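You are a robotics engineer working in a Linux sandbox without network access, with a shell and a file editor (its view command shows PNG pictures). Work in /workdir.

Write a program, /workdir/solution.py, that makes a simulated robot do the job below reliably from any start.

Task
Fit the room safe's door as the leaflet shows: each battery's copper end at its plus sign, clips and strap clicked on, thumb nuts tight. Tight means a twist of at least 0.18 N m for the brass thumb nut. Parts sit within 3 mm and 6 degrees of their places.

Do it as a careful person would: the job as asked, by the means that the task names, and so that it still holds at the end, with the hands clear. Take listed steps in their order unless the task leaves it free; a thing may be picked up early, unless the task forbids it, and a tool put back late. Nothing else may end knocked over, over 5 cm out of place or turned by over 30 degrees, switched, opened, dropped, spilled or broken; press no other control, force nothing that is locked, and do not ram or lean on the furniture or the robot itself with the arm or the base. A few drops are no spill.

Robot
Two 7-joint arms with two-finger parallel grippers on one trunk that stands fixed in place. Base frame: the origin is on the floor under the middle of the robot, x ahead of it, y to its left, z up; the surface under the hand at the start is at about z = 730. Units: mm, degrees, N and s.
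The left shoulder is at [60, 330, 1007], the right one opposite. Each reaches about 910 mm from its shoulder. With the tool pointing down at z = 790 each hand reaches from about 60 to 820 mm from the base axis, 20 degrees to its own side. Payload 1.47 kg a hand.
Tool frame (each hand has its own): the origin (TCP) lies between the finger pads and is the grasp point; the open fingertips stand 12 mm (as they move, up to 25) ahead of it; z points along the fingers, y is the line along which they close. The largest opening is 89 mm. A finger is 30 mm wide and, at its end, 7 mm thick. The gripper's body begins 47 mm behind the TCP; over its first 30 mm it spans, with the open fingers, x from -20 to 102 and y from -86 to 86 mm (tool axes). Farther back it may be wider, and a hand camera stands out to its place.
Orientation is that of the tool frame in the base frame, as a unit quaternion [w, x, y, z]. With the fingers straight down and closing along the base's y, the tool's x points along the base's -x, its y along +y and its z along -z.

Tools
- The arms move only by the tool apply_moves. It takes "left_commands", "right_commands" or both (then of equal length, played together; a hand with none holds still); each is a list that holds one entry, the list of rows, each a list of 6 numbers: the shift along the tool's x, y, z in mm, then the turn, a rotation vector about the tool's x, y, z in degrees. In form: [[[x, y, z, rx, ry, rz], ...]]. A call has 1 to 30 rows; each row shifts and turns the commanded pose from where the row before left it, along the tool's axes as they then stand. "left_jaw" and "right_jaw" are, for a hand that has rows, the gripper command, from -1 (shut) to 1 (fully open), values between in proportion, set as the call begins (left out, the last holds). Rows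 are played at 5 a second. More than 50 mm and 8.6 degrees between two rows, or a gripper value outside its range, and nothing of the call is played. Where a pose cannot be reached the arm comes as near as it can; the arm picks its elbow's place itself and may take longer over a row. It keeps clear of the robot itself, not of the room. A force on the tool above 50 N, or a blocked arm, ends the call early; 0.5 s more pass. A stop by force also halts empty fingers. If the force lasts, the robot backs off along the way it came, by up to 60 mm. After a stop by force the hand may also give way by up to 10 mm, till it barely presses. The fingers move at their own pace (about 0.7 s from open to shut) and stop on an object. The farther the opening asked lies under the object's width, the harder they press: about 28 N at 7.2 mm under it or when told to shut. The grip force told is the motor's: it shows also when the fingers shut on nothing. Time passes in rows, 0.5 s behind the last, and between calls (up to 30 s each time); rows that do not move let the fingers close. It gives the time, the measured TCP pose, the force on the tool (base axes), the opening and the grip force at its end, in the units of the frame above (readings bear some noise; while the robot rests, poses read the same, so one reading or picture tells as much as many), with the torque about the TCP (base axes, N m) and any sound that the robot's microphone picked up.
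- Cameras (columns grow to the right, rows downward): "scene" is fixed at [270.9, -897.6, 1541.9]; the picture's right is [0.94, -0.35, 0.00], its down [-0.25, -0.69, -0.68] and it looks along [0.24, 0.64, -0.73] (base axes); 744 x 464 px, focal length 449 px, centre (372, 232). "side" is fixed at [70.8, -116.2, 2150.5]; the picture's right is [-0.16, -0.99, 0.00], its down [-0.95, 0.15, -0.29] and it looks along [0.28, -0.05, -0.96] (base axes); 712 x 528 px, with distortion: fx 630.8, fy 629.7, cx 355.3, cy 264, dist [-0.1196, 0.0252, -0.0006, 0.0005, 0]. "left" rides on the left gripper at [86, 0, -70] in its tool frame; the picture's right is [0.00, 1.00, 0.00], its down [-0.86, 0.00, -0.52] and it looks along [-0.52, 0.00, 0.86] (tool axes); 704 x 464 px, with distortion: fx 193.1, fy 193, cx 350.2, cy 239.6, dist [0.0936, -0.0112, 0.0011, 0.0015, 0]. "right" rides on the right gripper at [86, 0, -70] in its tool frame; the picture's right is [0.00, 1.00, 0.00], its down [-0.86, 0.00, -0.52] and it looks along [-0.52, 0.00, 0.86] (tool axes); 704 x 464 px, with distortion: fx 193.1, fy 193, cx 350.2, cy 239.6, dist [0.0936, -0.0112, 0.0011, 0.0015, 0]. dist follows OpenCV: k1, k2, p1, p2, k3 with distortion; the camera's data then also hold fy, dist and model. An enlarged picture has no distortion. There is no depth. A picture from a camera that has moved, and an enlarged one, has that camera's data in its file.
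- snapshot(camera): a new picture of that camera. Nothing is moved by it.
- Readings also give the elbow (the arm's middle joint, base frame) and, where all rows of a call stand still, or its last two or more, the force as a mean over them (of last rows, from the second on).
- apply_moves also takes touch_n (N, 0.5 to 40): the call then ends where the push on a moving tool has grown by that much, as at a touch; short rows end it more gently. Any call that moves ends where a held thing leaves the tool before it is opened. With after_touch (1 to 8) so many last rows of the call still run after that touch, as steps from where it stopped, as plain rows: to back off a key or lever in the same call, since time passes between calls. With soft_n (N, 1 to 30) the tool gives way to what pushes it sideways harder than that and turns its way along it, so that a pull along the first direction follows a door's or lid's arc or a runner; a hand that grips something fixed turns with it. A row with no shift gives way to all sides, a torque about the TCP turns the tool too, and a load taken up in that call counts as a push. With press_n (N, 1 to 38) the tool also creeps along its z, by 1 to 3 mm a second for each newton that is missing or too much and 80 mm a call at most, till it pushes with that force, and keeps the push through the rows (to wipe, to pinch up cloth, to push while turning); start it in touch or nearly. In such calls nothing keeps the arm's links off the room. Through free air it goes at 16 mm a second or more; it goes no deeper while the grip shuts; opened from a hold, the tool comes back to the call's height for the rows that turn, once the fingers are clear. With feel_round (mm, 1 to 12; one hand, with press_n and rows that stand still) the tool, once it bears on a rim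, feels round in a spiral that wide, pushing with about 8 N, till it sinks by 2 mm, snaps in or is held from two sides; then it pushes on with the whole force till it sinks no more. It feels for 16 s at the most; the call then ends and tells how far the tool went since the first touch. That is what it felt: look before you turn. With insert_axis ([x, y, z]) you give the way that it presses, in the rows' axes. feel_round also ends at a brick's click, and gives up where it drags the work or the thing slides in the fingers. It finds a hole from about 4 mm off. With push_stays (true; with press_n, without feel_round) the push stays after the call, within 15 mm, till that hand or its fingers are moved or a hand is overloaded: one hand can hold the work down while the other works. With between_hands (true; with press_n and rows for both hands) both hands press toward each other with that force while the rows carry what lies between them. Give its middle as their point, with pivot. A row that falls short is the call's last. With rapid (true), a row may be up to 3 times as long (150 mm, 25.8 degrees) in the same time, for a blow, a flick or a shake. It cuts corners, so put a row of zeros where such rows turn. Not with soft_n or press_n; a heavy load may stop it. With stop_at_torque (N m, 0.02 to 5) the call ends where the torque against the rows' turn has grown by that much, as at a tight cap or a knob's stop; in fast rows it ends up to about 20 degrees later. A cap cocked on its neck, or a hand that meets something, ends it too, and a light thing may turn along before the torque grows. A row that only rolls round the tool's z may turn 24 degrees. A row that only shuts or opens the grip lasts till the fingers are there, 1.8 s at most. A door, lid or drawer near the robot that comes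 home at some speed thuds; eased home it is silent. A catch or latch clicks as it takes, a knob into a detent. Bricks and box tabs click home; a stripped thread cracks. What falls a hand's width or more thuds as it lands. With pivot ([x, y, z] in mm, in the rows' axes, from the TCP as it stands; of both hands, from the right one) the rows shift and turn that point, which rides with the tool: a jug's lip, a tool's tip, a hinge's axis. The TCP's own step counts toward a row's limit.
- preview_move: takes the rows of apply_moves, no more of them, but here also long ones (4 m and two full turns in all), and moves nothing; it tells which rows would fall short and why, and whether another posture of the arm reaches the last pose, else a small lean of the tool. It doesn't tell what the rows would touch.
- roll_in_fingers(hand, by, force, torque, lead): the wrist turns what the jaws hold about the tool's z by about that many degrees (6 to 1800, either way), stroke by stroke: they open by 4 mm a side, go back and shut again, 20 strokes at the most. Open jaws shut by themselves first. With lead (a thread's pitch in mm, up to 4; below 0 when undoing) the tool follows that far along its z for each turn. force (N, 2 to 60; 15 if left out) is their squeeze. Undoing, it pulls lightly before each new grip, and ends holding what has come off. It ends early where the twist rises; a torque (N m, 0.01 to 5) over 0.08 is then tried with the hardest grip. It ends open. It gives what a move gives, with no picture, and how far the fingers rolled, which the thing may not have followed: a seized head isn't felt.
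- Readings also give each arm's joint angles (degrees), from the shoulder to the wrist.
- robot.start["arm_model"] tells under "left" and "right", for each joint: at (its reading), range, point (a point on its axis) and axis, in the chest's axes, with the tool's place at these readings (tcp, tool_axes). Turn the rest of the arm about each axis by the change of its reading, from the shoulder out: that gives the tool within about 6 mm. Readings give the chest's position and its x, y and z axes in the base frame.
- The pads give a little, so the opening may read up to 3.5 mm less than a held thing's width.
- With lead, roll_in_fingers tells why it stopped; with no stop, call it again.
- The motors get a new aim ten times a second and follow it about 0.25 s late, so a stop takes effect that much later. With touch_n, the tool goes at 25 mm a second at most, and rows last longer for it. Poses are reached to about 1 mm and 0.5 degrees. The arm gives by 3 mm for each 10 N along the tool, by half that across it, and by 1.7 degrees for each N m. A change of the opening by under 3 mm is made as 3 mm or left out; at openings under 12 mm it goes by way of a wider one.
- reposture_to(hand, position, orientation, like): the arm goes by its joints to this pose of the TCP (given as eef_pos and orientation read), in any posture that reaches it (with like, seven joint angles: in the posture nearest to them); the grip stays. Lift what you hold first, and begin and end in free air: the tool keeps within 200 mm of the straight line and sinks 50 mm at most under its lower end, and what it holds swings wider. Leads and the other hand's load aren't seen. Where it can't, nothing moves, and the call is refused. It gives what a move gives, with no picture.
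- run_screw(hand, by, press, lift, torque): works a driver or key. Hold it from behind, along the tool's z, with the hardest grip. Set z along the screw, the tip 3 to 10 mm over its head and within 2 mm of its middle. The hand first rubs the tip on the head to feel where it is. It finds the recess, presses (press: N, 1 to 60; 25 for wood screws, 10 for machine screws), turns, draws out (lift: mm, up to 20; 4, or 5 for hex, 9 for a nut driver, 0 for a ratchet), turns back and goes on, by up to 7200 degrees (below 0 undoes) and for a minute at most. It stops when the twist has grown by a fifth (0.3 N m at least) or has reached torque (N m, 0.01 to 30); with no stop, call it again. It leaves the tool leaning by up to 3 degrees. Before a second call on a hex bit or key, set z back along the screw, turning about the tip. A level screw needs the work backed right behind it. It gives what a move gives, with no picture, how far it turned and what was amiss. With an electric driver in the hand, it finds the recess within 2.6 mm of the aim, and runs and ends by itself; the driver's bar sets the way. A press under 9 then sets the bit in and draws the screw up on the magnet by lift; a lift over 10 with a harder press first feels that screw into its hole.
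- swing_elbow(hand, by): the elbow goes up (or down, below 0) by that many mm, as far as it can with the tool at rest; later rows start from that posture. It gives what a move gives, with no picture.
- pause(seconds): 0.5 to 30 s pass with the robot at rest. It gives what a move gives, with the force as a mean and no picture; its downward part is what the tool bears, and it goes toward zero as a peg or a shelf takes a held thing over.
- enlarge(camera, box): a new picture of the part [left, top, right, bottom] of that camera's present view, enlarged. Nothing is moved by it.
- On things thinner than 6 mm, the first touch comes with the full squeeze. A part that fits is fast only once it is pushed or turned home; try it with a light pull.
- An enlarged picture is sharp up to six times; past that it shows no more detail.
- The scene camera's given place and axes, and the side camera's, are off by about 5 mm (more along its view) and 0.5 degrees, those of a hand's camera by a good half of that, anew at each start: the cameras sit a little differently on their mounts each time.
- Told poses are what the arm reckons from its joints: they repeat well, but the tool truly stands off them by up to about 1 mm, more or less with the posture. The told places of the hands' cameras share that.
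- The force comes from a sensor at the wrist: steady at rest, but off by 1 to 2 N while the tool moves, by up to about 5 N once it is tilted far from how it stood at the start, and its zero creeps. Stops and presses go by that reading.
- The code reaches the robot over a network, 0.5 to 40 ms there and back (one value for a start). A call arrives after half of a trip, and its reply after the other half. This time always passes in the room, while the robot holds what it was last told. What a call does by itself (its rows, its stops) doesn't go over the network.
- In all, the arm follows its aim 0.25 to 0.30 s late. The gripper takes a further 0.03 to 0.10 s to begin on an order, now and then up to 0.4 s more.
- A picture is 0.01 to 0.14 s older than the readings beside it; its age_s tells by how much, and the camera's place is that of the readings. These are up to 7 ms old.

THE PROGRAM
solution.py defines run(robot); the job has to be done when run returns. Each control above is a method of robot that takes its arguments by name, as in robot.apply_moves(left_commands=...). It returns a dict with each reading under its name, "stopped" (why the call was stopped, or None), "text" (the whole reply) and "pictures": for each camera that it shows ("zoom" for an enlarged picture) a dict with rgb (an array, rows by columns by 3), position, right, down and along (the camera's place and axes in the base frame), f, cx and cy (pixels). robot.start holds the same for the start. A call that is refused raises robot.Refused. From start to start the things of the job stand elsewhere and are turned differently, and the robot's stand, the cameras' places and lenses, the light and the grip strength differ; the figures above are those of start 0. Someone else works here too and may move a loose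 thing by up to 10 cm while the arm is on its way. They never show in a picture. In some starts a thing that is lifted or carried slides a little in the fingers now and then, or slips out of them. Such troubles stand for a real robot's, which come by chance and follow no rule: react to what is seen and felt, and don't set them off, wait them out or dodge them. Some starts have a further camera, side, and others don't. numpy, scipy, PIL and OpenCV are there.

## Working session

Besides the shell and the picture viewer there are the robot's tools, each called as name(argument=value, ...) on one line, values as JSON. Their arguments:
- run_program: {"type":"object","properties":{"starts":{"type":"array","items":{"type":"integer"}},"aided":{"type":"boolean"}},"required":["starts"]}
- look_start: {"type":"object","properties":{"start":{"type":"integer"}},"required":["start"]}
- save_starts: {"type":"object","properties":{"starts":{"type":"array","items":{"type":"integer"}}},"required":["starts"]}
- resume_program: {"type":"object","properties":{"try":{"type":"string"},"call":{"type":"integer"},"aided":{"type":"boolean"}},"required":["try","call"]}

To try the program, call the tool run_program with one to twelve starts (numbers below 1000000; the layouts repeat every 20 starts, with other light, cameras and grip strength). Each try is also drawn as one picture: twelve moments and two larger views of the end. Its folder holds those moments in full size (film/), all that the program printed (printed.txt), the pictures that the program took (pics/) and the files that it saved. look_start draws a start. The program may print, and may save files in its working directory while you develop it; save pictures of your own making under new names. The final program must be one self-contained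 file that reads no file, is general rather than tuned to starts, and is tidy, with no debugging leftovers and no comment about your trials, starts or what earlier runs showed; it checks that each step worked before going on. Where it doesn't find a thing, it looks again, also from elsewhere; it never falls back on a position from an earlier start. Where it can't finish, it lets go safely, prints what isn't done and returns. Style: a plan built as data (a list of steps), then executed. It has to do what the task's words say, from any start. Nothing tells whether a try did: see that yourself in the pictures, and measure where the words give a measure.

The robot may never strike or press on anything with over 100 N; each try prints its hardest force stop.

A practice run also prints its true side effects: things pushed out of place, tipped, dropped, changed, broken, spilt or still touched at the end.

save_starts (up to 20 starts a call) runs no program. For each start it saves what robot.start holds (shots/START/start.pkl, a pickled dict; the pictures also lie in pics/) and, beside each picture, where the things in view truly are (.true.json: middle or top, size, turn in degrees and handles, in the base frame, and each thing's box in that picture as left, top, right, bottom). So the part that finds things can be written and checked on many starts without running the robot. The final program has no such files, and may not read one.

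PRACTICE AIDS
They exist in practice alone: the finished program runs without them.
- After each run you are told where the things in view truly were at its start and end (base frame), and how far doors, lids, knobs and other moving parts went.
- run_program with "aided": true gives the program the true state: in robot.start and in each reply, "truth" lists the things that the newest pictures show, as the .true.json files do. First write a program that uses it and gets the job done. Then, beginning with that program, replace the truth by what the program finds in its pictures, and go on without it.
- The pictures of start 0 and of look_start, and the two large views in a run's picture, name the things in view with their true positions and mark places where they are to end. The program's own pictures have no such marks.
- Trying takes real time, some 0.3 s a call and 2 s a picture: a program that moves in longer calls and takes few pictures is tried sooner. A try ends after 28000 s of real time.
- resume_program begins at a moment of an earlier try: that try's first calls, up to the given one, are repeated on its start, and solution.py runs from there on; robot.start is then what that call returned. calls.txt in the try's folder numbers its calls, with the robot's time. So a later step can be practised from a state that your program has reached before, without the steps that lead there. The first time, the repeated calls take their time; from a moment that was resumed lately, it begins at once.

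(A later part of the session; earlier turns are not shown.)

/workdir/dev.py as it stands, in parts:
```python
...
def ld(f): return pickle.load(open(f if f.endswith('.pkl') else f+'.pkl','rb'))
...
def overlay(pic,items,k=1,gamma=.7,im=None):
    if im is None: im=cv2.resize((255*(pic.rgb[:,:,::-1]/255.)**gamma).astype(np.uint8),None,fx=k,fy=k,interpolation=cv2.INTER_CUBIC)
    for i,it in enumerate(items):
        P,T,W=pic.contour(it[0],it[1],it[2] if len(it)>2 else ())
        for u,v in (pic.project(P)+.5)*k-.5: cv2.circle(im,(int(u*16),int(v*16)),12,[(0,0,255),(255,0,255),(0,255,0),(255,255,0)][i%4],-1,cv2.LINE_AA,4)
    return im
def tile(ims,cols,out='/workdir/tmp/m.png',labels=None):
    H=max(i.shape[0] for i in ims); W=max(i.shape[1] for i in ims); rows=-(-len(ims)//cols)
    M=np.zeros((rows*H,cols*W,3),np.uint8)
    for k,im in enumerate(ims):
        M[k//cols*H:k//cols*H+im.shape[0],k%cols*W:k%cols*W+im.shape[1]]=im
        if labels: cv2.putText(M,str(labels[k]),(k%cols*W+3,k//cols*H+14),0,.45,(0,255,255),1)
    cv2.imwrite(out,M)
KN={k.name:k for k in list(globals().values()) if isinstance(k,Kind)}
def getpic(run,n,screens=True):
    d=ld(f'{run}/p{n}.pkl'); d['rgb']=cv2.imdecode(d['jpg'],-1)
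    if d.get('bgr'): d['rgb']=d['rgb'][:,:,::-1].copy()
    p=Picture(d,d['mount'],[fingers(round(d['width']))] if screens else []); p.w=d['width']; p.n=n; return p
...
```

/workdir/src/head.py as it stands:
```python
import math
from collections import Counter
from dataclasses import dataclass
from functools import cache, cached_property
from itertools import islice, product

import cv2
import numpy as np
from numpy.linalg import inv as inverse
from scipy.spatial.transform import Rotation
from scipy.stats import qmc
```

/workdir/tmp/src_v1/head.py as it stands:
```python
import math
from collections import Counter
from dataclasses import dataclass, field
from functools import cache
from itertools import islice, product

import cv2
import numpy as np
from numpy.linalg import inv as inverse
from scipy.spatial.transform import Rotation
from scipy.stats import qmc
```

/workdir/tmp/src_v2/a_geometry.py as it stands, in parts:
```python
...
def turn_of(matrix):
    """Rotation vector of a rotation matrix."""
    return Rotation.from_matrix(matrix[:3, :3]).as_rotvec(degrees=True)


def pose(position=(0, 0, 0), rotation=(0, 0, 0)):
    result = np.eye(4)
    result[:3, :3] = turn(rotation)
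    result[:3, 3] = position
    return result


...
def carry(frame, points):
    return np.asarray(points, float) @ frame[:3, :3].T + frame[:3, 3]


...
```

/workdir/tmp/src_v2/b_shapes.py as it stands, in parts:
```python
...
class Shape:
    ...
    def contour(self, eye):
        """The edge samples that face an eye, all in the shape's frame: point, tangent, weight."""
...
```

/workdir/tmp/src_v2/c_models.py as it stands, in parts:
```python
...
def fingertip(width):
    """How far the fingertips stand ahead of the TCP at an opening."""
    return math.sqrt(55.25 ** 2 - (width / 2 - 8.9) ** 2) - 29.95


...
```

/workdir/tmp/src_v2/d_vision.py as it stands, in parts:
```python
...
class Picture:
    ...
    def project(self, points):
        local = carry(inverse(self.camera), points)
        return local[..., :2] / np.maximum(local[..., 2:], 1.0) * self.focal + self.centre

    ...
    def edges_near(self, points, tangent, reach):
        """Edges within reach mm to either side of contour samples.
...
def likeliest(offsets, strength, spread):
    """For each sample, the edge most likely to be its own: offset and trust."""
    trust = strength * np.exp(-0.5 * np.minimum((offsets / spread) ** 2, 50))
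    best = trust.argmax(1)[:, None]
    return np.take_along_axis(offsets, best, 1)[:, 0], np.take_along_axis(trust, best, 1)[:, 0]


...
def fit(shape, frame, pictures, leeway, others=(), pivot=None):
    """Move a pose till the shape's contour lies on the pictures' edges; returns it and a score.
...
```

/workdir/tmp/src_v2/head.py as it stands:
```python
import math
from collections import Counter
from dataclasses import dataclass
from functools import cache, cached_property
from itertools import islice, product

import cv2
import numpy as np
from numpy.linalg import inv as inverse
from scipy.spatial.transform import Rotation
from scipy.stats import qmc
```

View /workdir/runs/015_start7/film.png

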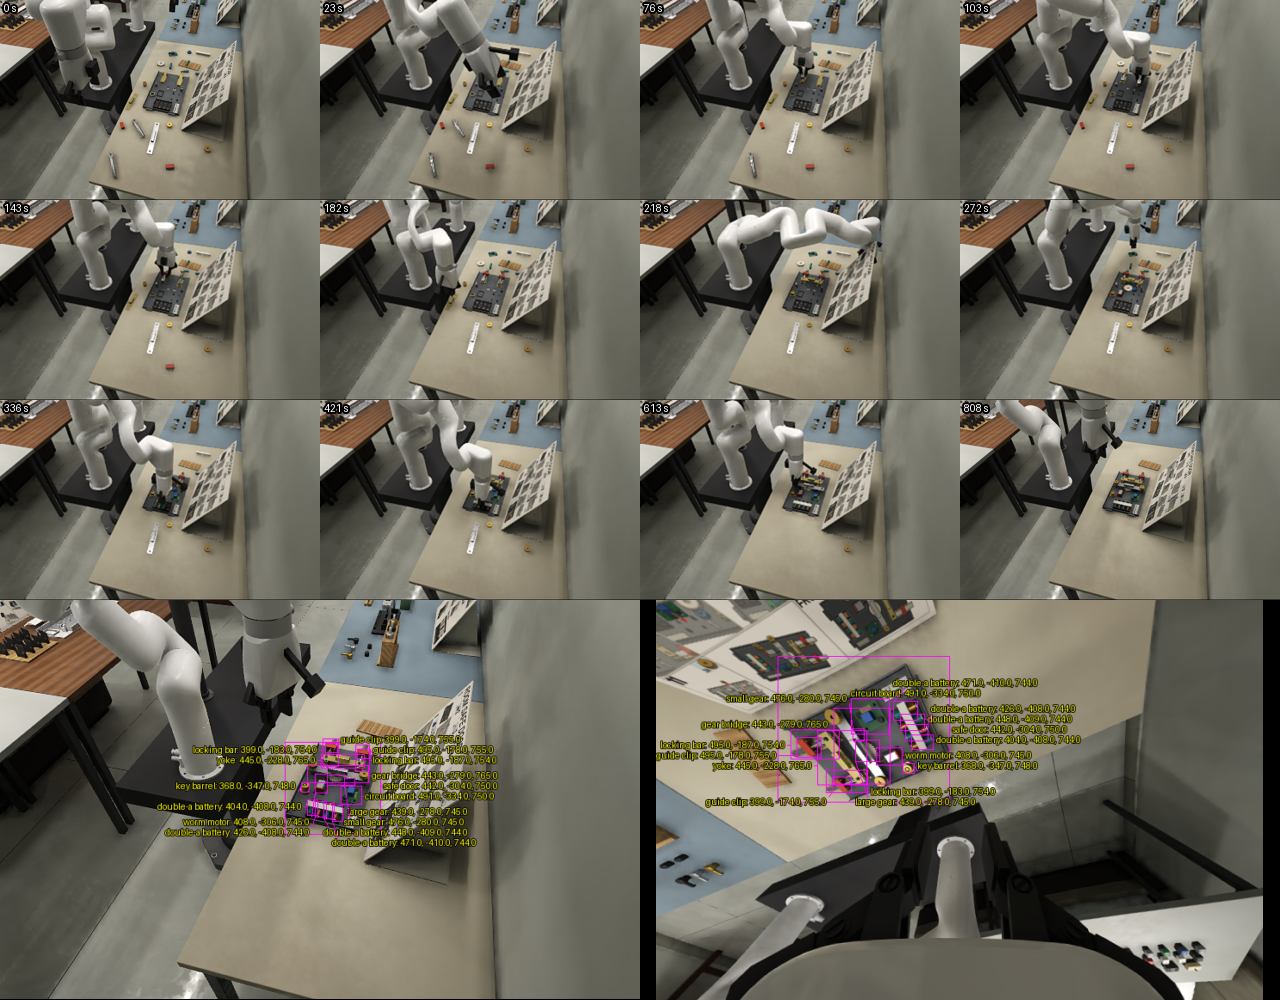

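```bash
cd /workdir && cat > rep.py <<'E'
import sys,re,glob
for d in sorted(glob.glob(f'runs/{sys.argv[1]}_start*'),key=lambda s:int(s.split('start')[1])):
    if len(sys.argv)>2 and d.split('start')[1] not in sys.argv[2:]: continue
    print('==',d); step=''
    for l in open(d+'/printed.txt'):
        l=re.sub(r'\s*\[p\d+\]','',l.rstrip()).strip()
        if not l: continue
        w=l.split()[0]; v=[float(x) for x in re.findall(r'-?\d+\.?\d*(?:e-?\d+)?',l)]
        bad=False
        if w=='STEP': step=l[5:]
        elif w=='down': bad=abs(v[2])>1.5 or max(map(abs,v[:2]))>1.3
        elif w=='seated': bad=v[0]<0.52 or max(map(abs,v[1:4]))>1.3 or max(map(abs,v[4:6]))>2.5
        elif w=='door': bad=v[0]<0.5 or max(map(abs,v[1:3]))>2.2
        elif w=='see': bad=v[0]<0.55 or max(map(abs,v[1:3]))>5.5
        elif w=='held': bad=v[0]<0.5 or max(map(abs,v[1:4]))>2.2
        elif w=='load': bad=max(v[:2])<0.5 or max(map(abs,v[2:5]))>0.8 or max(map(abs,v[5:8]))>1.5
        elif w=='grip': bad=abs(v[2]-v[0])>2
        elif w=='pull': bad='snap' not in l or 'None' in l
        elif w=='direct': bad=v[1]>25 or v[2]<9
        elif w in('push','roll','line','plus','elbow','survey'): pass
        else: bad=True
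        if bad: print('  ',step[:24].ljust(24),l[:230])
E
python rep.py 015
```

```text
== runs/015_start0
   first locking bar 9.4    load 0.7 0.75 [ 0.46  0.2  -0.83] [-0.02  1.9   0.3 ] 18.1
   first locking bar 9.4    load 0.56 0.64 [-3.33  0.25 -3.29] [ 0.13  1.26 -0.11] 18.1
   second locking bar 88.1  load 0.61 0.66 [ 0.16 -0.27 -0.84] [-0.34  1.71  0.02] 18.1
   second locking bar 88.1  down [-0.4   0.44  1.56] [0.2, 1.1, -2.1]
   motor 204.1              load 0.55 0.66 [-2.23 -0.1   2.07] [0.15 3.8  0.33] 23.9
   motor 204.1              motor: the motor has slid too far in the fingers
   motor 219.9              load 0.51 0.61 [-1.02 -0.12 -2.65] [-0.11  7.01 -0.08] 23.9
   motor 219.9              down [0.15 0.52 1.92] [0.1, -0.3, 0.3]
   motor 219.9              felt [ 0.75  1.32 -1.18] [-1.2, -0.5, 1.2] ['time: 259.5', "right joints allow a turn about the tool's z of: [120.0, -310.0]", 'the right tool went since the first touch: [0.2, 0.8, -2.9]', 'stopped in row 3 (right hand): it sank 
   motor 219.9              seated 0.62 [-0.43 -0.73  0.97] [ 0.44 -2.8   0.34]
   battery 3 354.7          ferry left 14 0 9 12.5 [494.05  -9.95 730.  ] 0.0
   battery 4 406.9          ferry left 50 0 14 6.0 [533.88  29.98 730.  ] 0.0
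   battery strap 455.5      ferry left 18 0 14 0.7 [513.95  50.05 730.  ] 0.0
   battery strap 455.5      load 0.78 0.84 [ 0.09 -0.53  1.06] [-0.32 -0.   -0.18] 18.1
   battery strap 455.5      down [ 0.66 -0.09  1.77] [0.5, -0.4, 0.2]
   second thumb nut 703.0   The safe's door is fitted.
== runs/015_start7
   first locking bar 8.1    load 0.45 0.56 [-2.15  0.33 -3.88] [-0.15  7.62 -0.1 ] 17.9
   first locking bar 8.1    load 0.49 0.55 [0.87 0.14 0.04] [-0.55 -3.25 -0.26] 17.9
   second locking bar 84.6  load 0.57 0.68 [-1.64 -0.36 -2.38] [-0.37  1.44  0.23] 17.9
   second locking bar 84.6  load 0.54 0.61 [-0.84  0.06 -2.79] [ 0.17  7.12 -0.34] 17.9
   second locking bar 84.6  down [-0.29 -0.78  2.78] [1.0, -0.1, -2.7]
   second locking bar 84.6  felt [ 4.31 -3.48 -0.62] [-4.4, -4.3, 7.0] ['time: 120.5', "right joints allow a turn about the tool's z of: [300.0, -140.0]", 'the right tool went since the first touch: [3.6, -3.1, -3.0]']
   second locking bar 84.6  door 0.57 [-3.77 -2.95  0.37] [ 0.04  0.02 -0.46] 729.44
   motor 212.1              see motor 0.51 [ 0.05 -1.17 -0.1 ] [-0.   -0.01 -0.32]
   battery 3 320.8          load 0.79 0.85 [ 0.02  1.02 -0.93] [0.61 0.18 0.13] 50.1
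   battery 4 336.3          ferry left 14 0 14 23.5 [533.69  40.29 730.  ] 0.0
   second thumb nut 615.5   ferry right 25.2 10 14 14.6 [ 573.79 -639.71  730.  ] 0.0
   second thumb nut 615.5   The safe's door is fitted.
== runs/015_start11
   second locking bar 86.5  load 0.62 0.72 [-4.31  0.29 -7.51] [-0.1   6.87  0.6 ] 17.9
   second locking bar 86.5  door 0.81 [-2.37 -0.29  0.71] [ 0.01  0.12 -0.11] 730.07
   second locking bar 86.5  load 0.56 0.64 [1.68 0.37 1.06] [0.3  0.31 0.06] 17.9
   motor 190.0              load 0.28 0.69 [-0.64 -0.05 -4.31] [-0.03  1.29  0.14] 24.0
   large gear 229.2         load 0.34 0.63 [-0.09 -0.01  0.  ] [-0.08  0.21  3.66] 13.6
   battery 2 283.3          load 0.8 0.85 [ 0.06 -0.53 -1.49] [-0.19  0.21  0.65] 49.9
   battery 3 310.5          load 0.82 0.88 [-0.2   1.42  1.51] [ 0.4   0.18 -0.09] 49.9
   battery 4 338.7          load 0.22 0.89 [-0.17 -0.46 -1.79] [-0.17  0.2  -0.06] 49.9
   battery strap 353.9      down [ 0.5  -0.15  2.33] [-0.3, -0.2, 1.3]
   battery strap 353.9      felt [-3.4   1.95  2.43] [-0.2, -0.4, 1.2] ['time: 380.1', "left joints allow a turn about the tool's z of: [220.0, -150.0]", 'the left tool went since the first touch: [-3.4, 2.3, 0.3]', 'stopped in row 3 (left hand): it sank and
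   battery strap 353.9      seated 0.85 [-0.   -0.02  1.37] [ 1.02 -0.08 -0.94]
   second thumb nut 589.5   ferry right 25.2 10 14 14.6 [ 565.63 -614.18  730.  ] 0.0
   second thumb nut 589.5   The safe's door is fitted.
== runs/015_start13
   first locking bar 8.9    grip 18 14 7.2 0.2 [-0.2, -0.1, -0.2] [-49.0, -0.9, 25.1, 159.9, 1.3, 20.9, 105.7]
   first locking bar 8.9    first locking bar: the fingers didn't close on the locking bar
   first locking bar 68.6   identify locking bar [(0.66, array([ 362., -508.,  751.]), 2), (0.66, array([ 362., -508.,  751.]), 2), (0.66, array([ 362., -508.,  751.]), 3), (0.64, array([ 362., -507.,  751.]), 2)]
   first locking bar 68.6   identify locking bar [(0.7, array([ 364., -509.,  746.]), 0), (0.7, array([ 364., -509.,  746.]), 0), (0.52, array([ 359., -505.,  739.]), 90), (0.52, array([ 359., -505.,  739.]), 90)]
   first locking bar 68.6   load 0.66 0.76 [ 2.08 -0.02 -2.24] [-0.05 -1.84 -0.14] 18.0
   first locking bar 68.6   down [ 0.18 -0.07 -2.29] [0.1, -0.2, -2.2]
   first clip 132.1         down [0.84 0.38 1.74] [-0.3, -0.3, 0.9]
   motor 209.1              load 0.49 0.64 [-1.88  0.02 -1.75] [-0.25  5.53  0.13] 24.0
   motor 209.1              down [0.72 0.19 2.46] [-0.1, -0.5, 0.5]
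   motor 209.1              felt [0.72 0.99 1.76] [-1.1, -2.6, 4.4] ['time: 238.7', "right joints allow a turn about the tool's z of: [220.0, -210.0]", 'the right tool went since the first touch: [0.3, 1.1, -0.4]']
   battery 3 331.3          load 0.78 0.84 [-0.15  0.57  1.83] [-0.14  0.14 -0.11] 50.0
   battery 3 331.3          down [-0.27 -0.    2.  ] [-1.8, 1.1, 4.0]
   battery 3 331.3          felt [0.23 0.1  1.9 ] [-4.2, -0.5, 9.9] ['time: 369.0', "left joints allow a turn about the tool's z of: [140.0, -230.0]", 'the left tool went since the first touch: [0.5, 0.3, -0.1]']
   battery 3 331.3          battery 3: the left arm didn't get there (out of reach)
   battery 4 381.8          ferry left 14 30 14 43.1 [599.02 -65.55 730.  ] 0.0
   battery 4 381.8          door 0.73 [-1.68  2.26  0.7 ] [ 0.16 -0.    0.14] 730.09
   battery 4 381.8          down [0.3  1.41 1.04] [-0.9, 0.6, 3.2]
   battery strap 429.0      load 0.87 0.93 [-0.    0.41  2.67] [2.49 0.06 0.09] 18.0
   battery strap 429.0      door 0.74 [-0.6  -2.45 -0.21] [-0.03 -0.02 -0.26] 729.52
   battery strap 429.0      load 0.78 0.87 [-0.02  0.34  0.68] [ 2.15 -0.01 -0.02] 18.0
   battery strap 429.0      load 0.78 0.85 [-0.05  0.23  0.82] [1.49 0.05 0.12] 18.0
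   battery strap 429.0      down [ 0.59  1.18 12.38] [-0.9, 3.1, 1.1]
   battery strap 429.0      felt [-1.21 -0.42  4.48] [-1.2, 1.5, 1.6] ['time: 460.8', "left joints allow a turn about the tool's z of: [150.0, -240.0]", 'the left tool went since the first touch: [-2.2, -0.6, -2.5]', 'heard: snap', 'stopped in row 3 (left ha
   battery strap 429.0      load 0.4 0.93 [-0.01  0.11 -5.01] [0.31 0.03 0.24] 18.0
   battery strap 429.0      pull None [ 0.4  0.1 12.8] [-6.4, 5.3, 13.7]
   battery strap 429.0      battery strap: the strap didn't click on
   battery strap 487.9      door 0.71 [ 1.46  2.21 -0.35] [ 0.05 -0.03  0.27] 729.83
   gear bridge 533.1        seated 0.78 [-0.01  0.66  1.57] [-0.26 -0.24 -0.08]
   second thumb nut 720.0   The safe's door is fitted.
```

```bash
cd /workdir && export OMP_NUM_THREADS=1 OPENBLAS_NUM_THREADS=1 && cat > hv.py <<'E'
from dev import *
def pairs(run):
    L=ld(run+'/log.pkl'); out=[]; cur=None
    for e in L:
        if e['tag']=='held': cur=[e]; out.append(cur)
        elif e['tag']=='load' and cur is not None: cur.append(e)
    return out
def warp(p,ref):
    K=lambda q:np.array([[q.focal,0,q.centre[0]],[0,q.focal,q.centre[1]],[0,0,1]])
    R=(inverse(inverse(ref.tool)@ref.camera)@(inverse(p.tool)@p.camera))[:3,:3]
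    return cv2.warpPerspective(p.rgb,K(ref)@R@inverse(K(p)),ref.rgb.shape[1::-1],flags=cv2.INTER_CUBIC)
def strip(run,g,k=1):
    P=[getpic(run,e['n']) for e in g]; ims=[]
    sh=KN[g[0]['kind']].shape; pts=P[0].project(carry(g[0]['frame'],sh.hull)); x0,y0=np.maximum(pts.min(0)-30,0).astype(int); x1,y1=(pts.max(0)+30).astype(int)
    for p in P[:3]:
        im=warp(p,P[0]); im=(255*(im[:,:,::-1]/255.)**.7).astype(np.uint8); im=cv2.resize(im,None,fx=2,fy=2,interpolation=cv2.INTER_CUBIC)
        im=overlay(P[0],[(sh,g[0]['frame'])],k=2,im=im)[2*y0:2*y1,2*x0:2*x1]; ims.append(cv2.resize(im,None,fx=k/2,fy=k/2,interpolation=cv2.INTER_AREA))
    return ims
if __name__=='__main__':
    ims=[];lab=[]
    for a in sys.argv[3:]:
        r,i=a.split(':'); run='runs/%s_start%s'%tuple(r.split('/')); g=pairs(run)[int(i)]; s=strip(run,g,float(sys.argv[2])); ims+=s; lab+=[f"{a} p{e['n']}" for e in g[:3]]
    tile(ims,int(sys.argv[1]),labels=lab)
E
python hv.py 6 1.4 015/0:0 015/7:0 015/7:1 015/11:1
```

```text
(no output)
```

View /workdir/tmp/m.png

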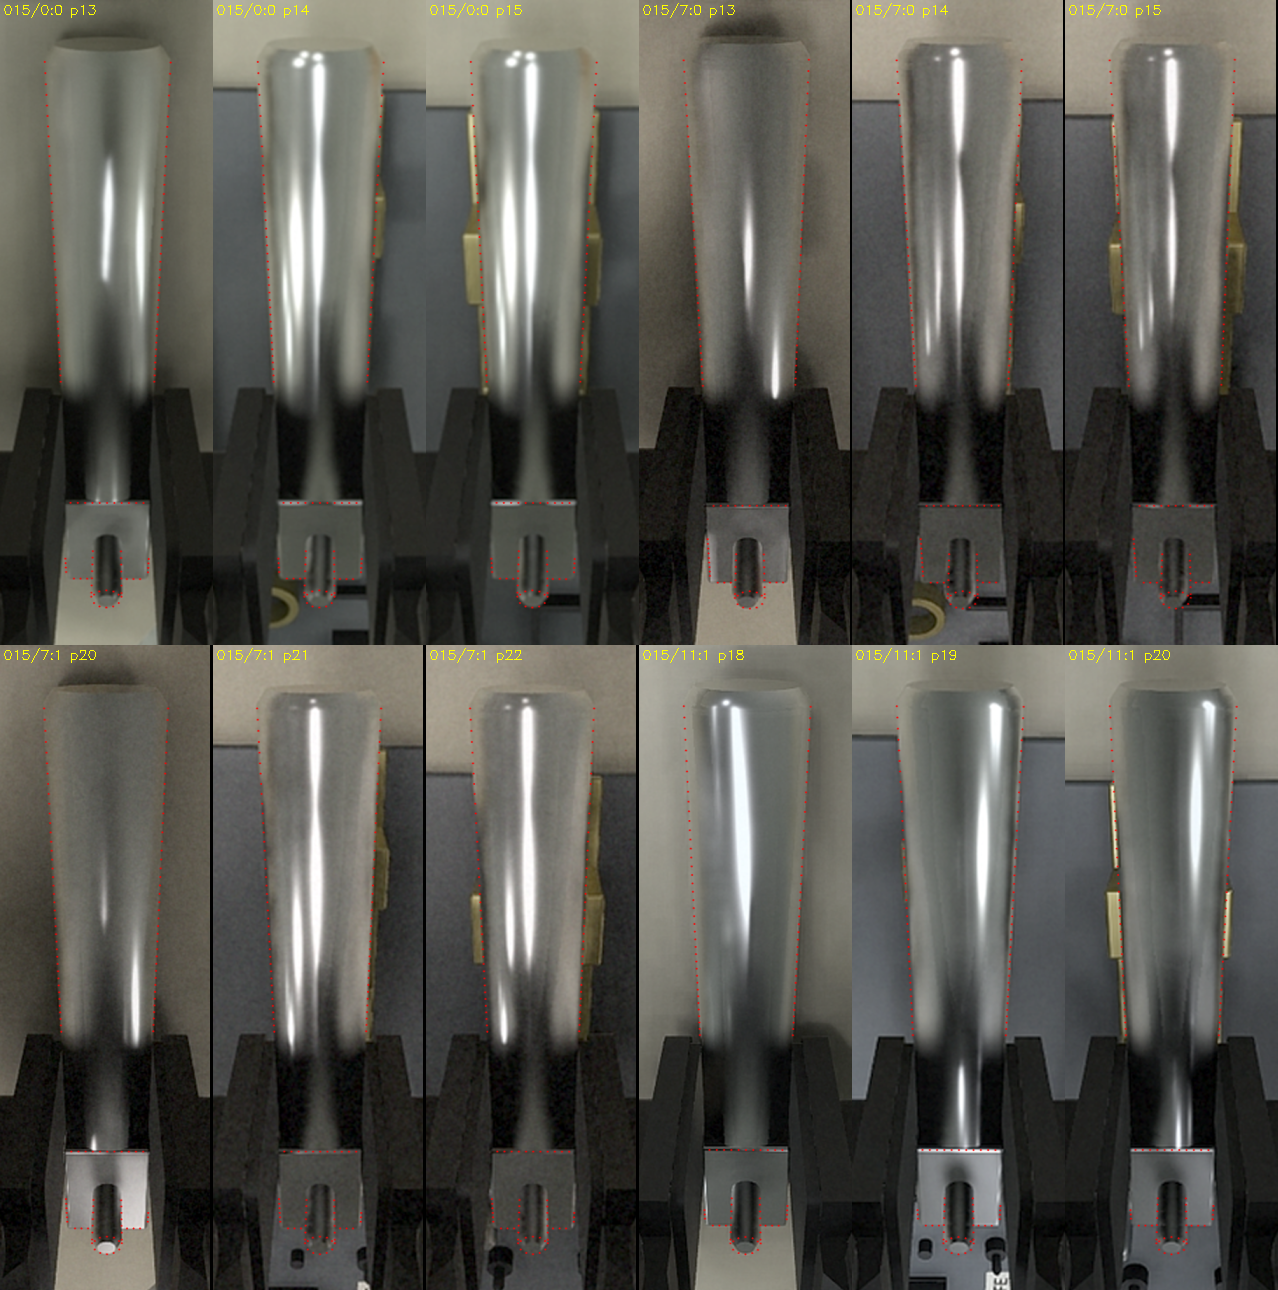

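```bash
cd /workdir && export OMP_NUM_THREADS=1 OPENBLAS_NUM_THREADS=1 && cat > t4.py <<'E'
from hv import *
def seen(p,shape,frame):
    points,tangent,weight=p.contour(shape,frame)
    side,offs,stren=p.edges_near(points,tangent,1.0)
    off,trust=likeliest(offs,stren,0.4); back=inverse(p.tool)
    return carry(back,points+side*off[:,None]),tangent@p.tool[:3,:3],weight*trust
def again(p,S):
    pts,tan,w=S; pts=carry(p.tool,pts); tan=tan@p.tool[:3,:3].T
    side,offs,stren=p.edges_near(pts,tan,1.0); off,trust=likeliest(offs,stren,0.2)
    return trust@w/w.sum()
rows=[]
for run in sorted(glob.glob('runs/%s_start*'%sys.argv[1])):
    for gi,g in enumerate(pairs(run)):
        k=KN[g[0]['kind']]; p0=getpic(run,g[0]['n']); H=inverse(p0.tool)@g[0]['frame']; S=seen(p0,k.shape,g[0]['frame'])
        s0=fit(k.shape,g[0]['frame'],[p0],(.1,)*6)[1]; a0=again(p0,S)
        for e in g[1:]:
            p=getpic(run,e['n']); F=p.tool@H; pads=p.tool@pose((0,0,fingertip(p.w)-4))
            st=fit(k.shape,F,[p],(0.3,0.3,0.3,0.3,0.3,0.5),pivot=pads); sl=fit(k.shape,F,[p],(7,1,7,2,14,3),pivot=pads); d=inverse(pads)@sl[0]@inverse(F)@pads
            rows.append((again(p,S)/a0,f"{run[5:]}:{gi} {k.name} p{e['n']} held {s0:.2f} steady {st[1]:.2f} slid {sl[1]:.2f} gain {sl[1]-st[1]:.2f} {d[:3,3]} {turn_of(d)}"))
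rows.sort()
for r in rows[:34]: print('%.2f'%r[0],r[1])
print(len(rows),np.percentile([r[0] for r in rows],(25,50,75)))
E
python t4.py 015
```

```text
0.14 015_start11:6 motor p46 held 0.80 steady 0.28 slid 0.76 gain 0.48 [-0.09 -0.39  3.5 ] [ 0.02 -0.98  0.33]
0.20 015_start11:13 battery p81 held 0.92 steady 0.20 slid 0.89 gain 0.69 [0.43 0.14 1.79] [-0.2   0.17  0.06]
0.26 015_start11:6 motor p45 held 0.80 steady 0.26 slid 0.69 gain 0.43 [-0.43  0.08  3.88] [-0.03 -1.29 -0.14]
0.32 015_start11:8 large gear p57 held 0.70 steady 0.33 slid 0.62 gain 0.29 [-0.03  0.02 -0.02] [-0.   -0.25 -3.72]
0.32 015_start11:8 large gear p56 held 0.70 steady 0.33 slid 0.62 gain 0.29 [-0.05  0.02 -0.02] [ 0.02 -0.24 -3.68]
0.33 015_start11:13 battery p82 held 0.92 steady 0.35 slid 0.91 gain 0.56 [0.01 0.05 2.44] [-0.3  -0.08  0.2 ]
0.34 015_start7:1 locking bar p22 held 0.74 steady 0.52 slid 0.61 gain 0.09 [-0.73  0.16  1.96] [ 0.12 -8.3   0.24]
0.34 015_start0:0 locking bar p16 held 0.73 steady 0.41 slid 0.63 gain 0.22 [-2.77 -0.39  3.08] [-0.12 -3.04 -0.15]
0.37 015_start0:1 locking bar p21 held 0.59 steady 0.62 slid 0.75 gain 0.13 [-0.1   0.06  0.75] [ 0.26 -2.38 -0.23]
0.38 015_start0:0 locking bar p15 held 0.73 steady 0.50 slid 0.42 gain -0.08 [-1.63  0.66  2.13] [ 0.19 -8.08  2.75]
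0.40 015_start7:1 locking bar p23 held 0.74 steady 0.56 slid 0.59 gain 0.03 [-0.71  0.17  1.8 ] [ 0.07 -7.3   0.25]
0.42 015_start7:0 locking bar p15 held 0.68 steady 0.46 slid 0.56 gain 0.10 [-0.7  -0.45  0.94] [-0.29 -7.63 -0.05]
0.42 015_start13:15 strap p96 held 0.86 steady 0.49 slid 0.88 gain 0.39 [ 2.3   0.09 -3.11] [  0.05 -10.16  -0.34]
0.42 015_start13:15 strap p95 held 0.86 steady 0.50 slid 0.93 gain 0.43 [ 0.41  0.14 -0.38] [ 0.05 -6.24 -0.42]
0.43 015_start7:0 locking bar p16 held 0.68 steady 0.49 slid 0.44 gain -0.04 [ 0.55 -0.38 -0.05] [-0.37 -0.66  0.43]
0.43 015_start11:11 battery p72 held 0.90 steady 0.69 slid 0.88 gain 0.18 [ 0.98 -0.07 -0.34] [ 0.43  0.09 -0.84]
0.44 015_start11:1 locking bar p19 held 0.61 steady 0.61 slid 0.72 gain 0.11 [-2.89 -0.08  4.79] [-0.08 -6.87 -0.59]
0.46 015_start7:0 locking bar p14 held 0.68 steady 0.52 slid 0.56 gain 0.04 [-0.65 -0.4   0.15] [ 0.34 -8.21  0.44]
0.49 015_start7:1 locking bar p21 held 0.74 steady 0.53 slid 0.68 gain 0.15 [-1.37  0.38  1.82] [-0.37 -1.44 -0.24]
0.49 015_start13:6 motor p49 held 0.67 steady 0.46 slid 0.64 gain 0.18 [0.69 0.05 0.02] [ 0.21  5.53 -0.14]
0.52 015_start11:11 battery p71 held 0.90 steady 0.61 slid 0.85 gain 0.24 [-0.5   0.09  1.49] [ 0.21 -0.19 -0.65]
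0.52 015_start7:0 locking bar p17 held 0.68 steady 0.50 slid 0.63 gain 0.13 [-2.67 -0.25  3.  ] [ 0.13 -3.02 -0.34]
0.53 015_start13:17 gear bridge p106 held 0.80 steady 0.72 slid 0.74 gain 0.02 [ 0.14  0.21 -0.39] [-0.01  0.28 -0.1 ]
0.54 015_start7:6 motor p48 held 0.74 steady 0.61 slid 0.67 gain 0.06 [-0.51  0.29  0.23] [ 0.03 -0.06 -0.47]
0.54 015_start11:0 locking bar p15 held 0.79 steady 0.54 slid 0.45 gain -0.09 [ 0.17 -0.43 -0.82] [ 0.02 -2.16  1.22]
0.54 015_start13:15 strap p97 held 0.86 steady 0.53 slid 0.89 gain 0.36 [ 3.19 -0.01 -4.38] [  0.08 -11.15  -0.17]
0.54 015_start13:17 gear bridge p105 held 0.80 steady 0.73 slid 0.74 gain 0.01 [ 0.15  0.19 -0.29] [ 0.05  0.21 -0.11]
0.55 015_start0:0 locking bar p14 held 0.73 steady 0.70 slid 0.75 gain 0.06 [ 0.82 -0.08  0.08] [-0.01 -1.9  -0.3 ]
0.56 015_start11:1 locking bar p21 held 0.61 steady 0.63 slid 0.67 gain 0.04 [-0.22  0.08  0.63] [-0.17 -1.05 -0.34]
0.58 015_start0:1 locking bar p20 held 0.59 steady 0.59 slid 0.66 gain 0.07 [0.49 0.21 0.19] [-0.33 -1.71 -0.02]
0.58 015_start11:1 locking bar p20 held 0.61 steady 0.66 slid 0.67 gain 0.01 [0.09 0.07 0.29] [-0.06 -0.47 -0.1 ]
0.59 015_start0:6 motor p45 held 0.71 steady 0.55 slid 0.66 gain 0.11 [ 1.48 -0.21 -3.35] [-0.19  3.79 -0.32]
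0.60 015_start0:18 strap p98 held 0.65 steady 0.51 slid 0.56 gain 0.06 [ 3.95  0.09 -2.92] [-0.   -4.43 -0.17]
0.60 015_start0:6 motor p46 held 0.71 steady 0.55 slid 0.76 gain 0.22 [-3.31 -0.28  2.85] [-0.03 -0.83 -0.49]
165 [0.67 0.8  0.89]
```

```bash
cd /workdir && export OMP_NUM_THREADS=1 OPENBLAS_NUM_THREADS=1 && sed -i 's/P\[:3\]/P[:5]/; s/g\[:3\]/g[:5]/' hv.py && python hv.py 6 1.0 015/13:15 015/11:8 015/0:6 015/13:6 015/11:6 015/11:11; grep -v '^$' runs/015_start13/printed.txt | awk '/STEP battery strap/,/STEP gear bridge/' | cut -c1-330
```

```text
STEP battery strap 429.0
 direct left 18 20 14 40.4
  [p90]  see strap 0.94 [ 2.    0.23 -0.15] [ 0.  0. -0.]
  grip 18 14 18.0 24.3 [0.1, 0.3, 0.6] [17.0, 23.7, -2.2, 129.9, 39.2, 9.1, -52.4]
  [p91]  held 0.86 moved [0.25 0.54 0.02] [ 0.02 -0.01 -0.29]
  [p92]  load 0.87 0.93 [-0.    0.41  2.67] [2.49 0.06 0.09] 18.0
  door 0.74 [-0.6  -2.45 -0.21] [-0.03 -0.02 -0.26] 729.52
  line 37.07
  [p93]  load 0.78 0.87 [-0.02  0.34  0.68] [ 2.15 -0.01 -0.02] 18.0
  door 0.78 [-1.15  0.19  1.17] [-0.03 -0.04  0.05] 730.67
  line 2.89
  [p94]  load 0.78 0.85 [-0.05  0.23  0.82] [1.49 0.05 0.12] 18.0
  door 0.8 [ 0.35  0.2  -0.32] [-0.02 -0.01 -0.05] 730.29
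  line 1.84
  down [ 0.59  1.18 12.38] [-0.9, 3.1, 1.1] 
  felt [-1.21 -0.42  4.48] [-1.2, 1.5, 1.6] ['time: 460.8', "left joints allow a turn about the tool's z of: [150.0, -240.0]", 'the left tool went since the first touch: [-2.2, -0.6, -2.5]', 'heard: snap', 'stopped in row 3 (left hand): it sank and bears again, or is held from two sides; the commanded pose is now the measured on
  [p95]  load 0.4 0.93 [-0.01  0.11 -5.01] [0.31 0.03 0.24] 18.0
  door 0.77 [ 0.33 -0.13  0.27] [-0.02 -0.02  0.04] 730.53
  line 26.33
  [p96]  load 0.86 0.88 [ 0.05 -0.05 -0.06] [-0.03 -0.02 -0.1 ] 18.0
  door 0.78 [-0.08 -0.02 -0.32] [-0.01 -0.   -0.01] 730.18
  line 1.26
  down [-0.3  -0.09  1.31] [-1.0, 0.7, 1.9] 
  push 12 [ 0.   0.  -0.2] [-1.6, 0.7, 2.3] 
  push 15 [ 0.   0.1 -0.3] [-1.6, 1.1, 2.4] 
  push 18 [ 0.2 -0.1 -0.1] [-1.9, 1.1, 3.1] 
  push 21 [ 0.1 -0.3 -0.3] [-2.5, 2.1, 4.0] 
  push 24 [ 0.4  0.  -1.1] [-10.2, 8.5, 19.8] 
  push 28 [ 0.4  0.1 -1.2] [-10.2, 8.6, 19.7] 
  pull None [ 0.4  0.1 12.8] [-6.4, 5.3, 13.7] 
battery strap: the strap didn't click on
STEP battery strap 487.9
  [p97]  load 0.89 0.89 [-0.03 -0.11  0.09] [-0.06  0.01  0.06] 18.0
 direct right 18 0 14 2.7
  [p98]  see strap 0.79 [-0.07  1.09  0.03] [ 0.02 -0.    0.13]
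  grip 18 14 18.0 25.5 [0.1, -0.3, -0.2] [16.8, 40.0, 11.1, 95.7, -10.2, 45.1, 77.2]
  [p99]  held 0.65 moved [ 1.53 -1.02  0.03] [-0.02 -0.    0.42]
  [p100]  load 0.69 0.69 [-0.08  0.32  0.22] [-0.    0.   -0.02] 18.0
  door 0.71 [ 1.46  2.21 -0.35] [ 0.05 -0.03  0.27] 729.83
  line 33.7
  [p101]  load 0.85 0.93 [ 0.   -0.03  0.74] [ 0.35 -0.05 -0.01] 18.0
  door 0.72 [-0.42 -0.03  0.21] [ 0.09 -0.04 -0.02] 730.02
  line 1.36
  down [0.08 0.55 0.92] [-0.4, 0.4, 0.5] 
  push 12 [0.1 0.  0. ] [-1.1, 0.1, 0.8] 
  push 15 [0.2 0.  0. ] [-1.5, 0.1, 1.2] 
  push 18 [-0.1  0.3 -1.3] [-0.7, 2.0, 0.2] heard: snap
  pull stopped in row 4 (right hand): the force on the tool changed by as much as was asked; the commanded pose now lies on the row's line, as far along as the tool got [0. 0. 0.] [-0.9, 2.1, -0.1] heard: snap
  [p102]  door 0.74 [ 0.33  0.25 -0.08] [ 0.08 -0.04 -0.05] 729.89
  seated 0.9 [-0.07 -0.16  0.8 ] [ 0.39 -0.06  0.1 ]
STEP gear bridge 533.1
```

View /workdir/tmp/m.png

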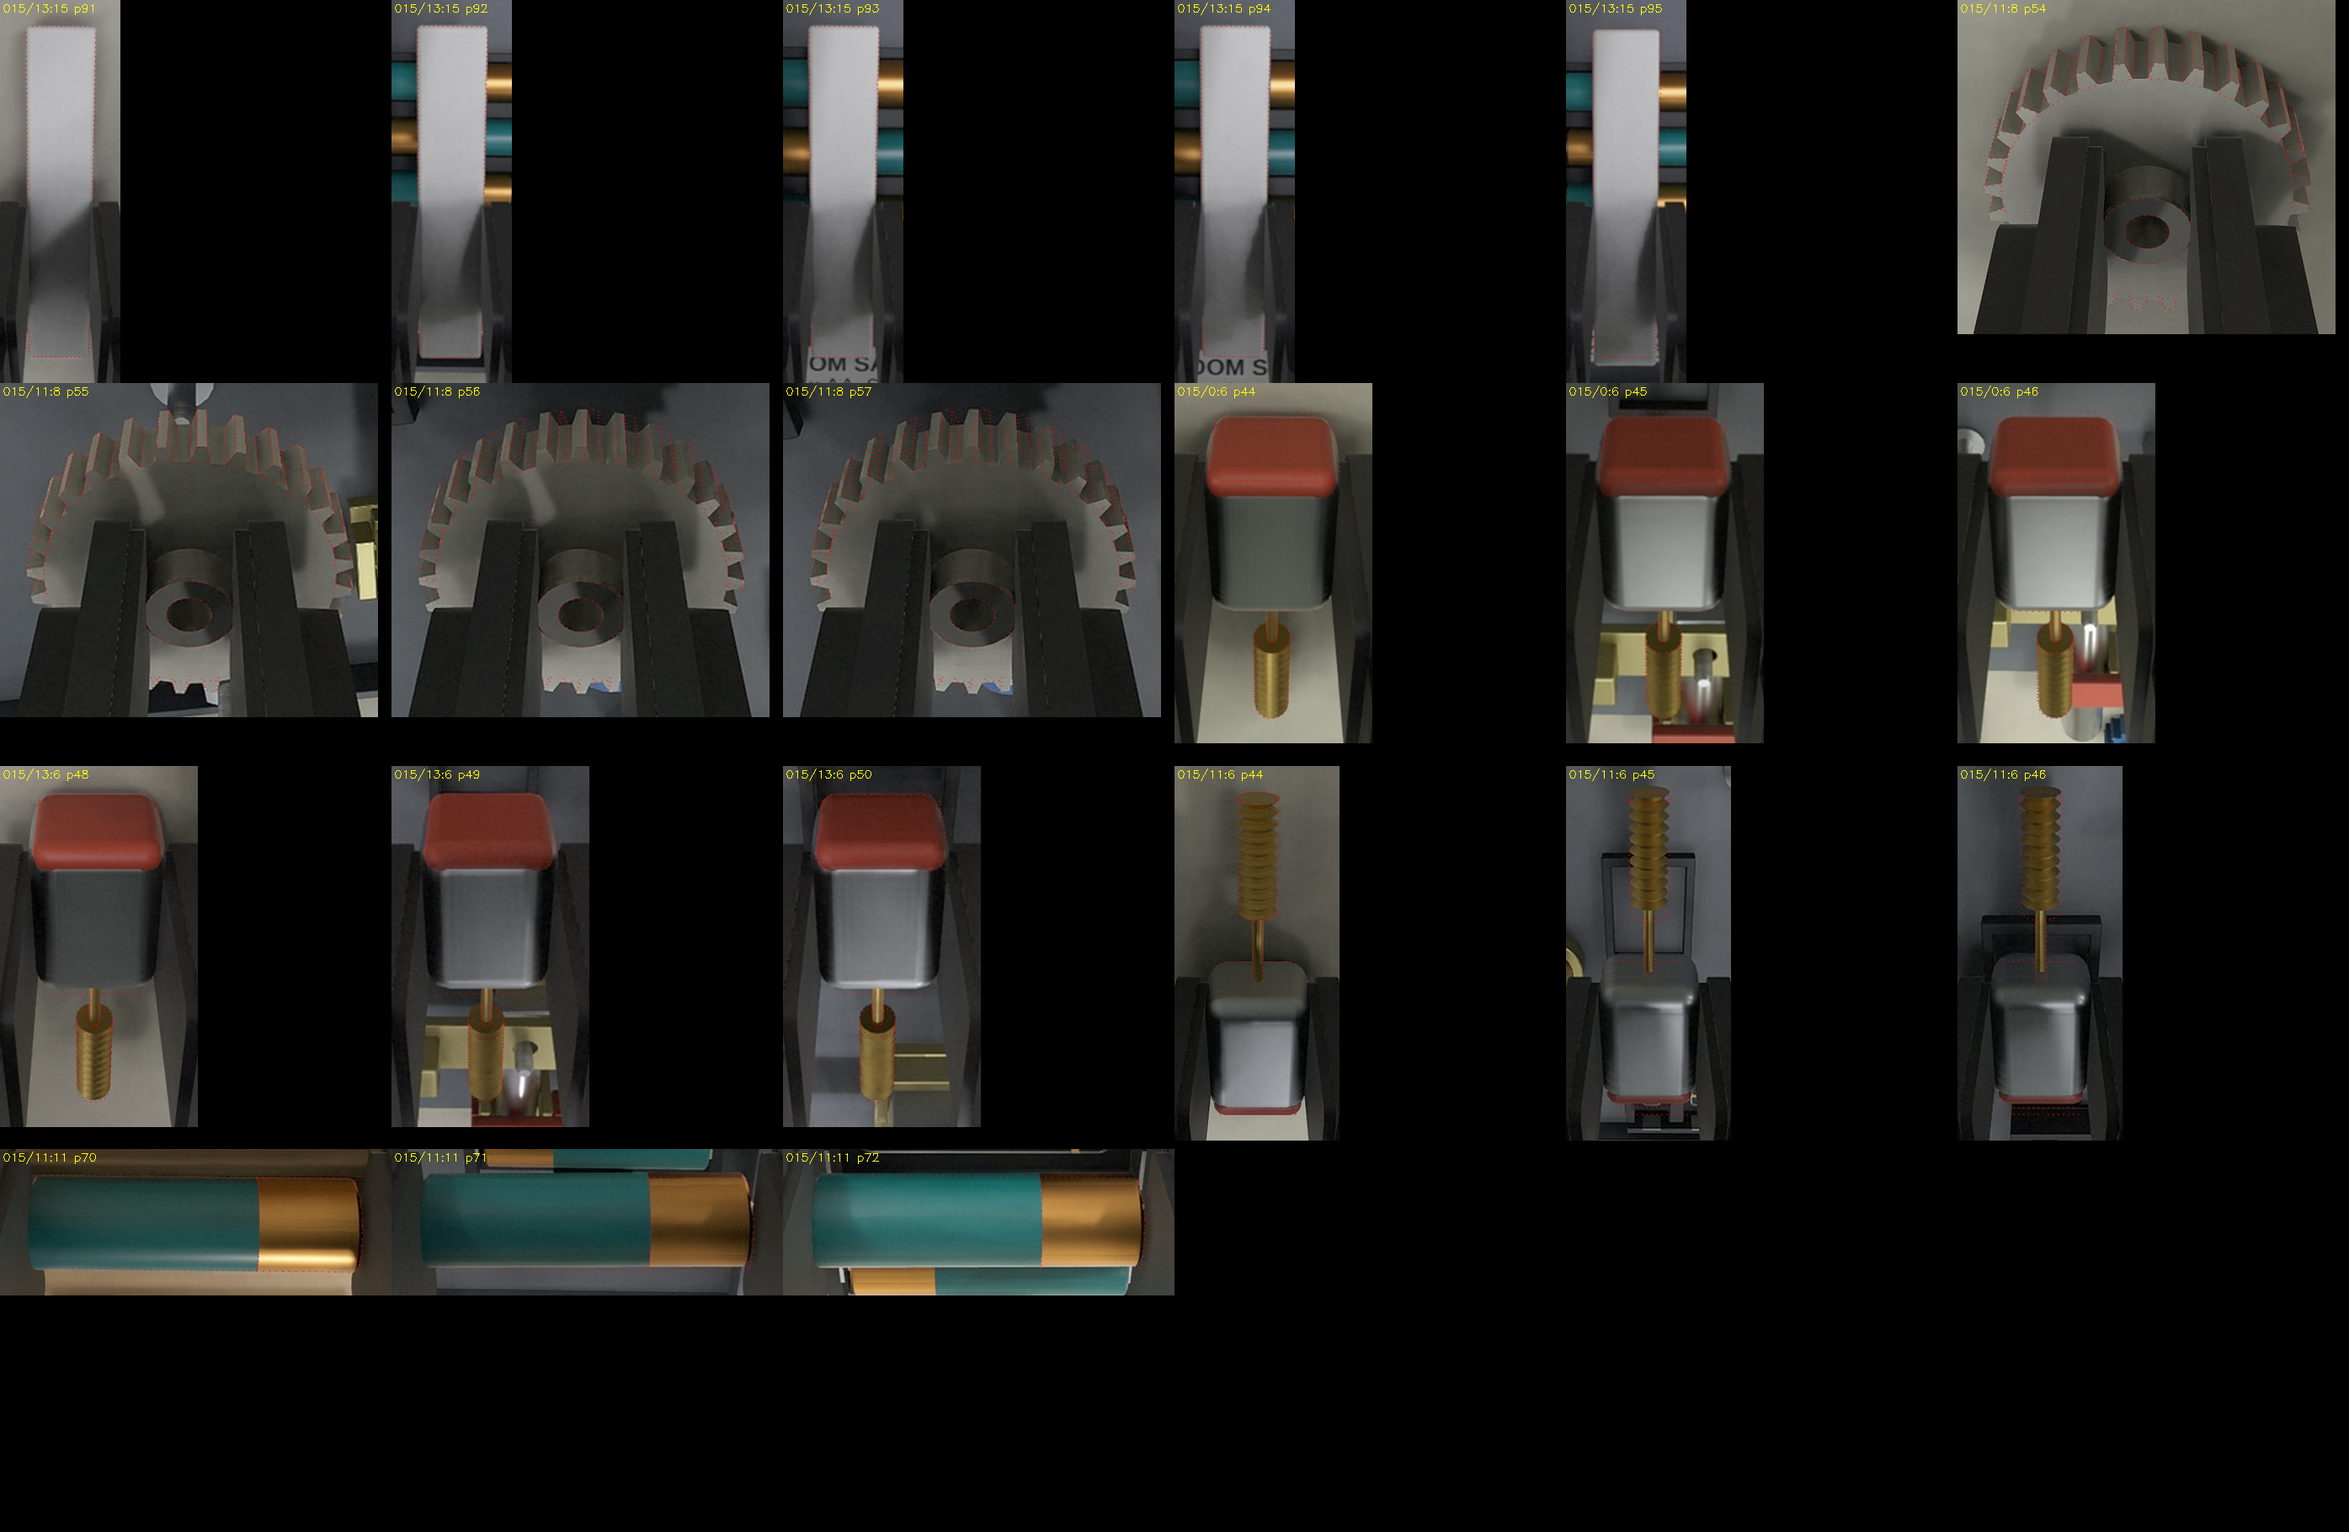

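```bash
cd /workdir && grep -v '^$' runs/015_start13/printed.txt | awk '/STEP battery 3/,/STEP battery strap/' | cut -c1-250; grep -h direct runs/015_*/printed.txt | awk '$6>6' | paste -sd'|'; grep -n -A3 -B3 ' 369' runs/015_start13/calls.txt | cut -c1-300
```

```text
STEP battery 3 331.3
 direct left 50 20 14 32.8
  [p77]  see battery 0.78 [-2.07 -2.2   0.02] [ 0.    0.01 -0.13]
  grip 50 14 50.0 25.2 [-0.3, 0.1, 1.5] [4.9, 53.8, 13.9, 74.6, 11.2, 49.8, -87.8]
  [p78]  held 0.93 moved [ 0.27  0.55 -0.  ] [ 0.    0.01 -0.12]
  [p79]  load 0.83 0.8 [-0.02  0.01 -0.1 ] [ 0.01  0.01 -0.01] 50.0
  door 0.87 [-0.33  0.12 -0.01] [-0.02 -0.   -0.18] 729.74
  line 38.28
  [p80]  load 0.78 0.84 [-0.15  0.57  1.83] [-0.14  0.14 -0.11] 50.0
  door 0.79 [-0.46  0.12  0.76] [-0.05 -0.01  0.02] 730.51
  line 1.2
  down [-0.27 -0.    2.  ] [-1.8, 1.1, 4.0] 
  felt [0.23 0.1  1.9 ] [-4.2, -0.5, 9.9] ['time: 369.0', "left joints allow a turn about the tool's z of: [140.0, -230.0]", 'the left tool went since the first touch: [0.5, 0.3, -0.1]']
battery 3: the left arm didn't get there (out of reach)
STEP battery 3 372.1
  [p81]  door 0.73 [ 1.65  0.53 -1.1 ] [ 0.03 -0.    0.01] 729.4
  seated 0.78 [-0.15  0.25  0.18] [-0.07  0.3  -0.39]
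STEP battery 4 381.8
 ferry left 14 30 14 43.1 [599.02 -65.55 730.  ] 0.0
  [p82]  see battery 0.75 [0.6  2.24 0.  ] [ 0.    0.01 -0.17]
  grip 14 14 14.0 22.7 [0.5, -0.2, 1.1] [20.3, 48.3, 3.9, 93.9, 9.9, 8.6, -18.8]
  [p83]  held 0.76 moved [0.42 0.22 0.38] [-0.    0.09 -0.22]
  [p84]  load 0.81 0.84 [0.   0.04 0.09] [-0.02  0.04  0.08] 14.0
 direct right 50 0 14 1.7
  [p85]  see battery 0.92 [-0.09  0.23  0.12] [ 0.   0.  -0.2]
  grip 50 14 50.0 25.0 [-0.4, -0.3, -0.2] [33.1, 40.7, -8.1, 95.4, 7.5, 44.5, -23.3]
  [p86]  held 0.9 moved [ 0.49  0.5  -0.17] [-0.    0.01  0.02]
  [p87]  load 0.86 0.89 [ 0.01 -0.03 -0.06] [-0.   -0.01 -0.03] 50.0
  door 0.73 [-1.68  2.26  0.7 ] [ 0.16 -0.    0.14] 730.09
  line 37.88
  [p88]  load 0.85 0.85 [-0.02 -0.07  0.18] [0.   0.01 0.01] 50.0
  door 0.74 [-0.09 -0.1  -0.36] [ 0.03 -0.01 -0.04] 729.8
  line 1.18
  down [0.3  1.41 1.04] [-0.9, 0.6, 3.2] 
  [p89]  door 0.76 [ 0.56  0.09 -0.03] [ 0.04 -0.01 -0.  ] 729.76
  seated 0.89 [-0.2   0.23 -0.44] [-0.05  0.49 -0.1 ]
STEP battery strap 429.0
 direct right 39.7 10 14 25.6| direct right 16 0 14 10.4| direct right 50 0 9 15.6| direct left 50 20 14 32.8| direct left 18 20 14 40.4| direct right 14 0 14 6.5| direct right 24 10 14 19.2| direct right 50 0 9 7.9
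248-248 349.6 s enlarge
249-249 350.5 s apply_moves
250-250 352.1 s apply_moves
251:251 369.0 s apply_moves
252-252 371.0 s apply_moves
253-253 372.1 s apply_moves
254-254 377.1 s apply_moves
```

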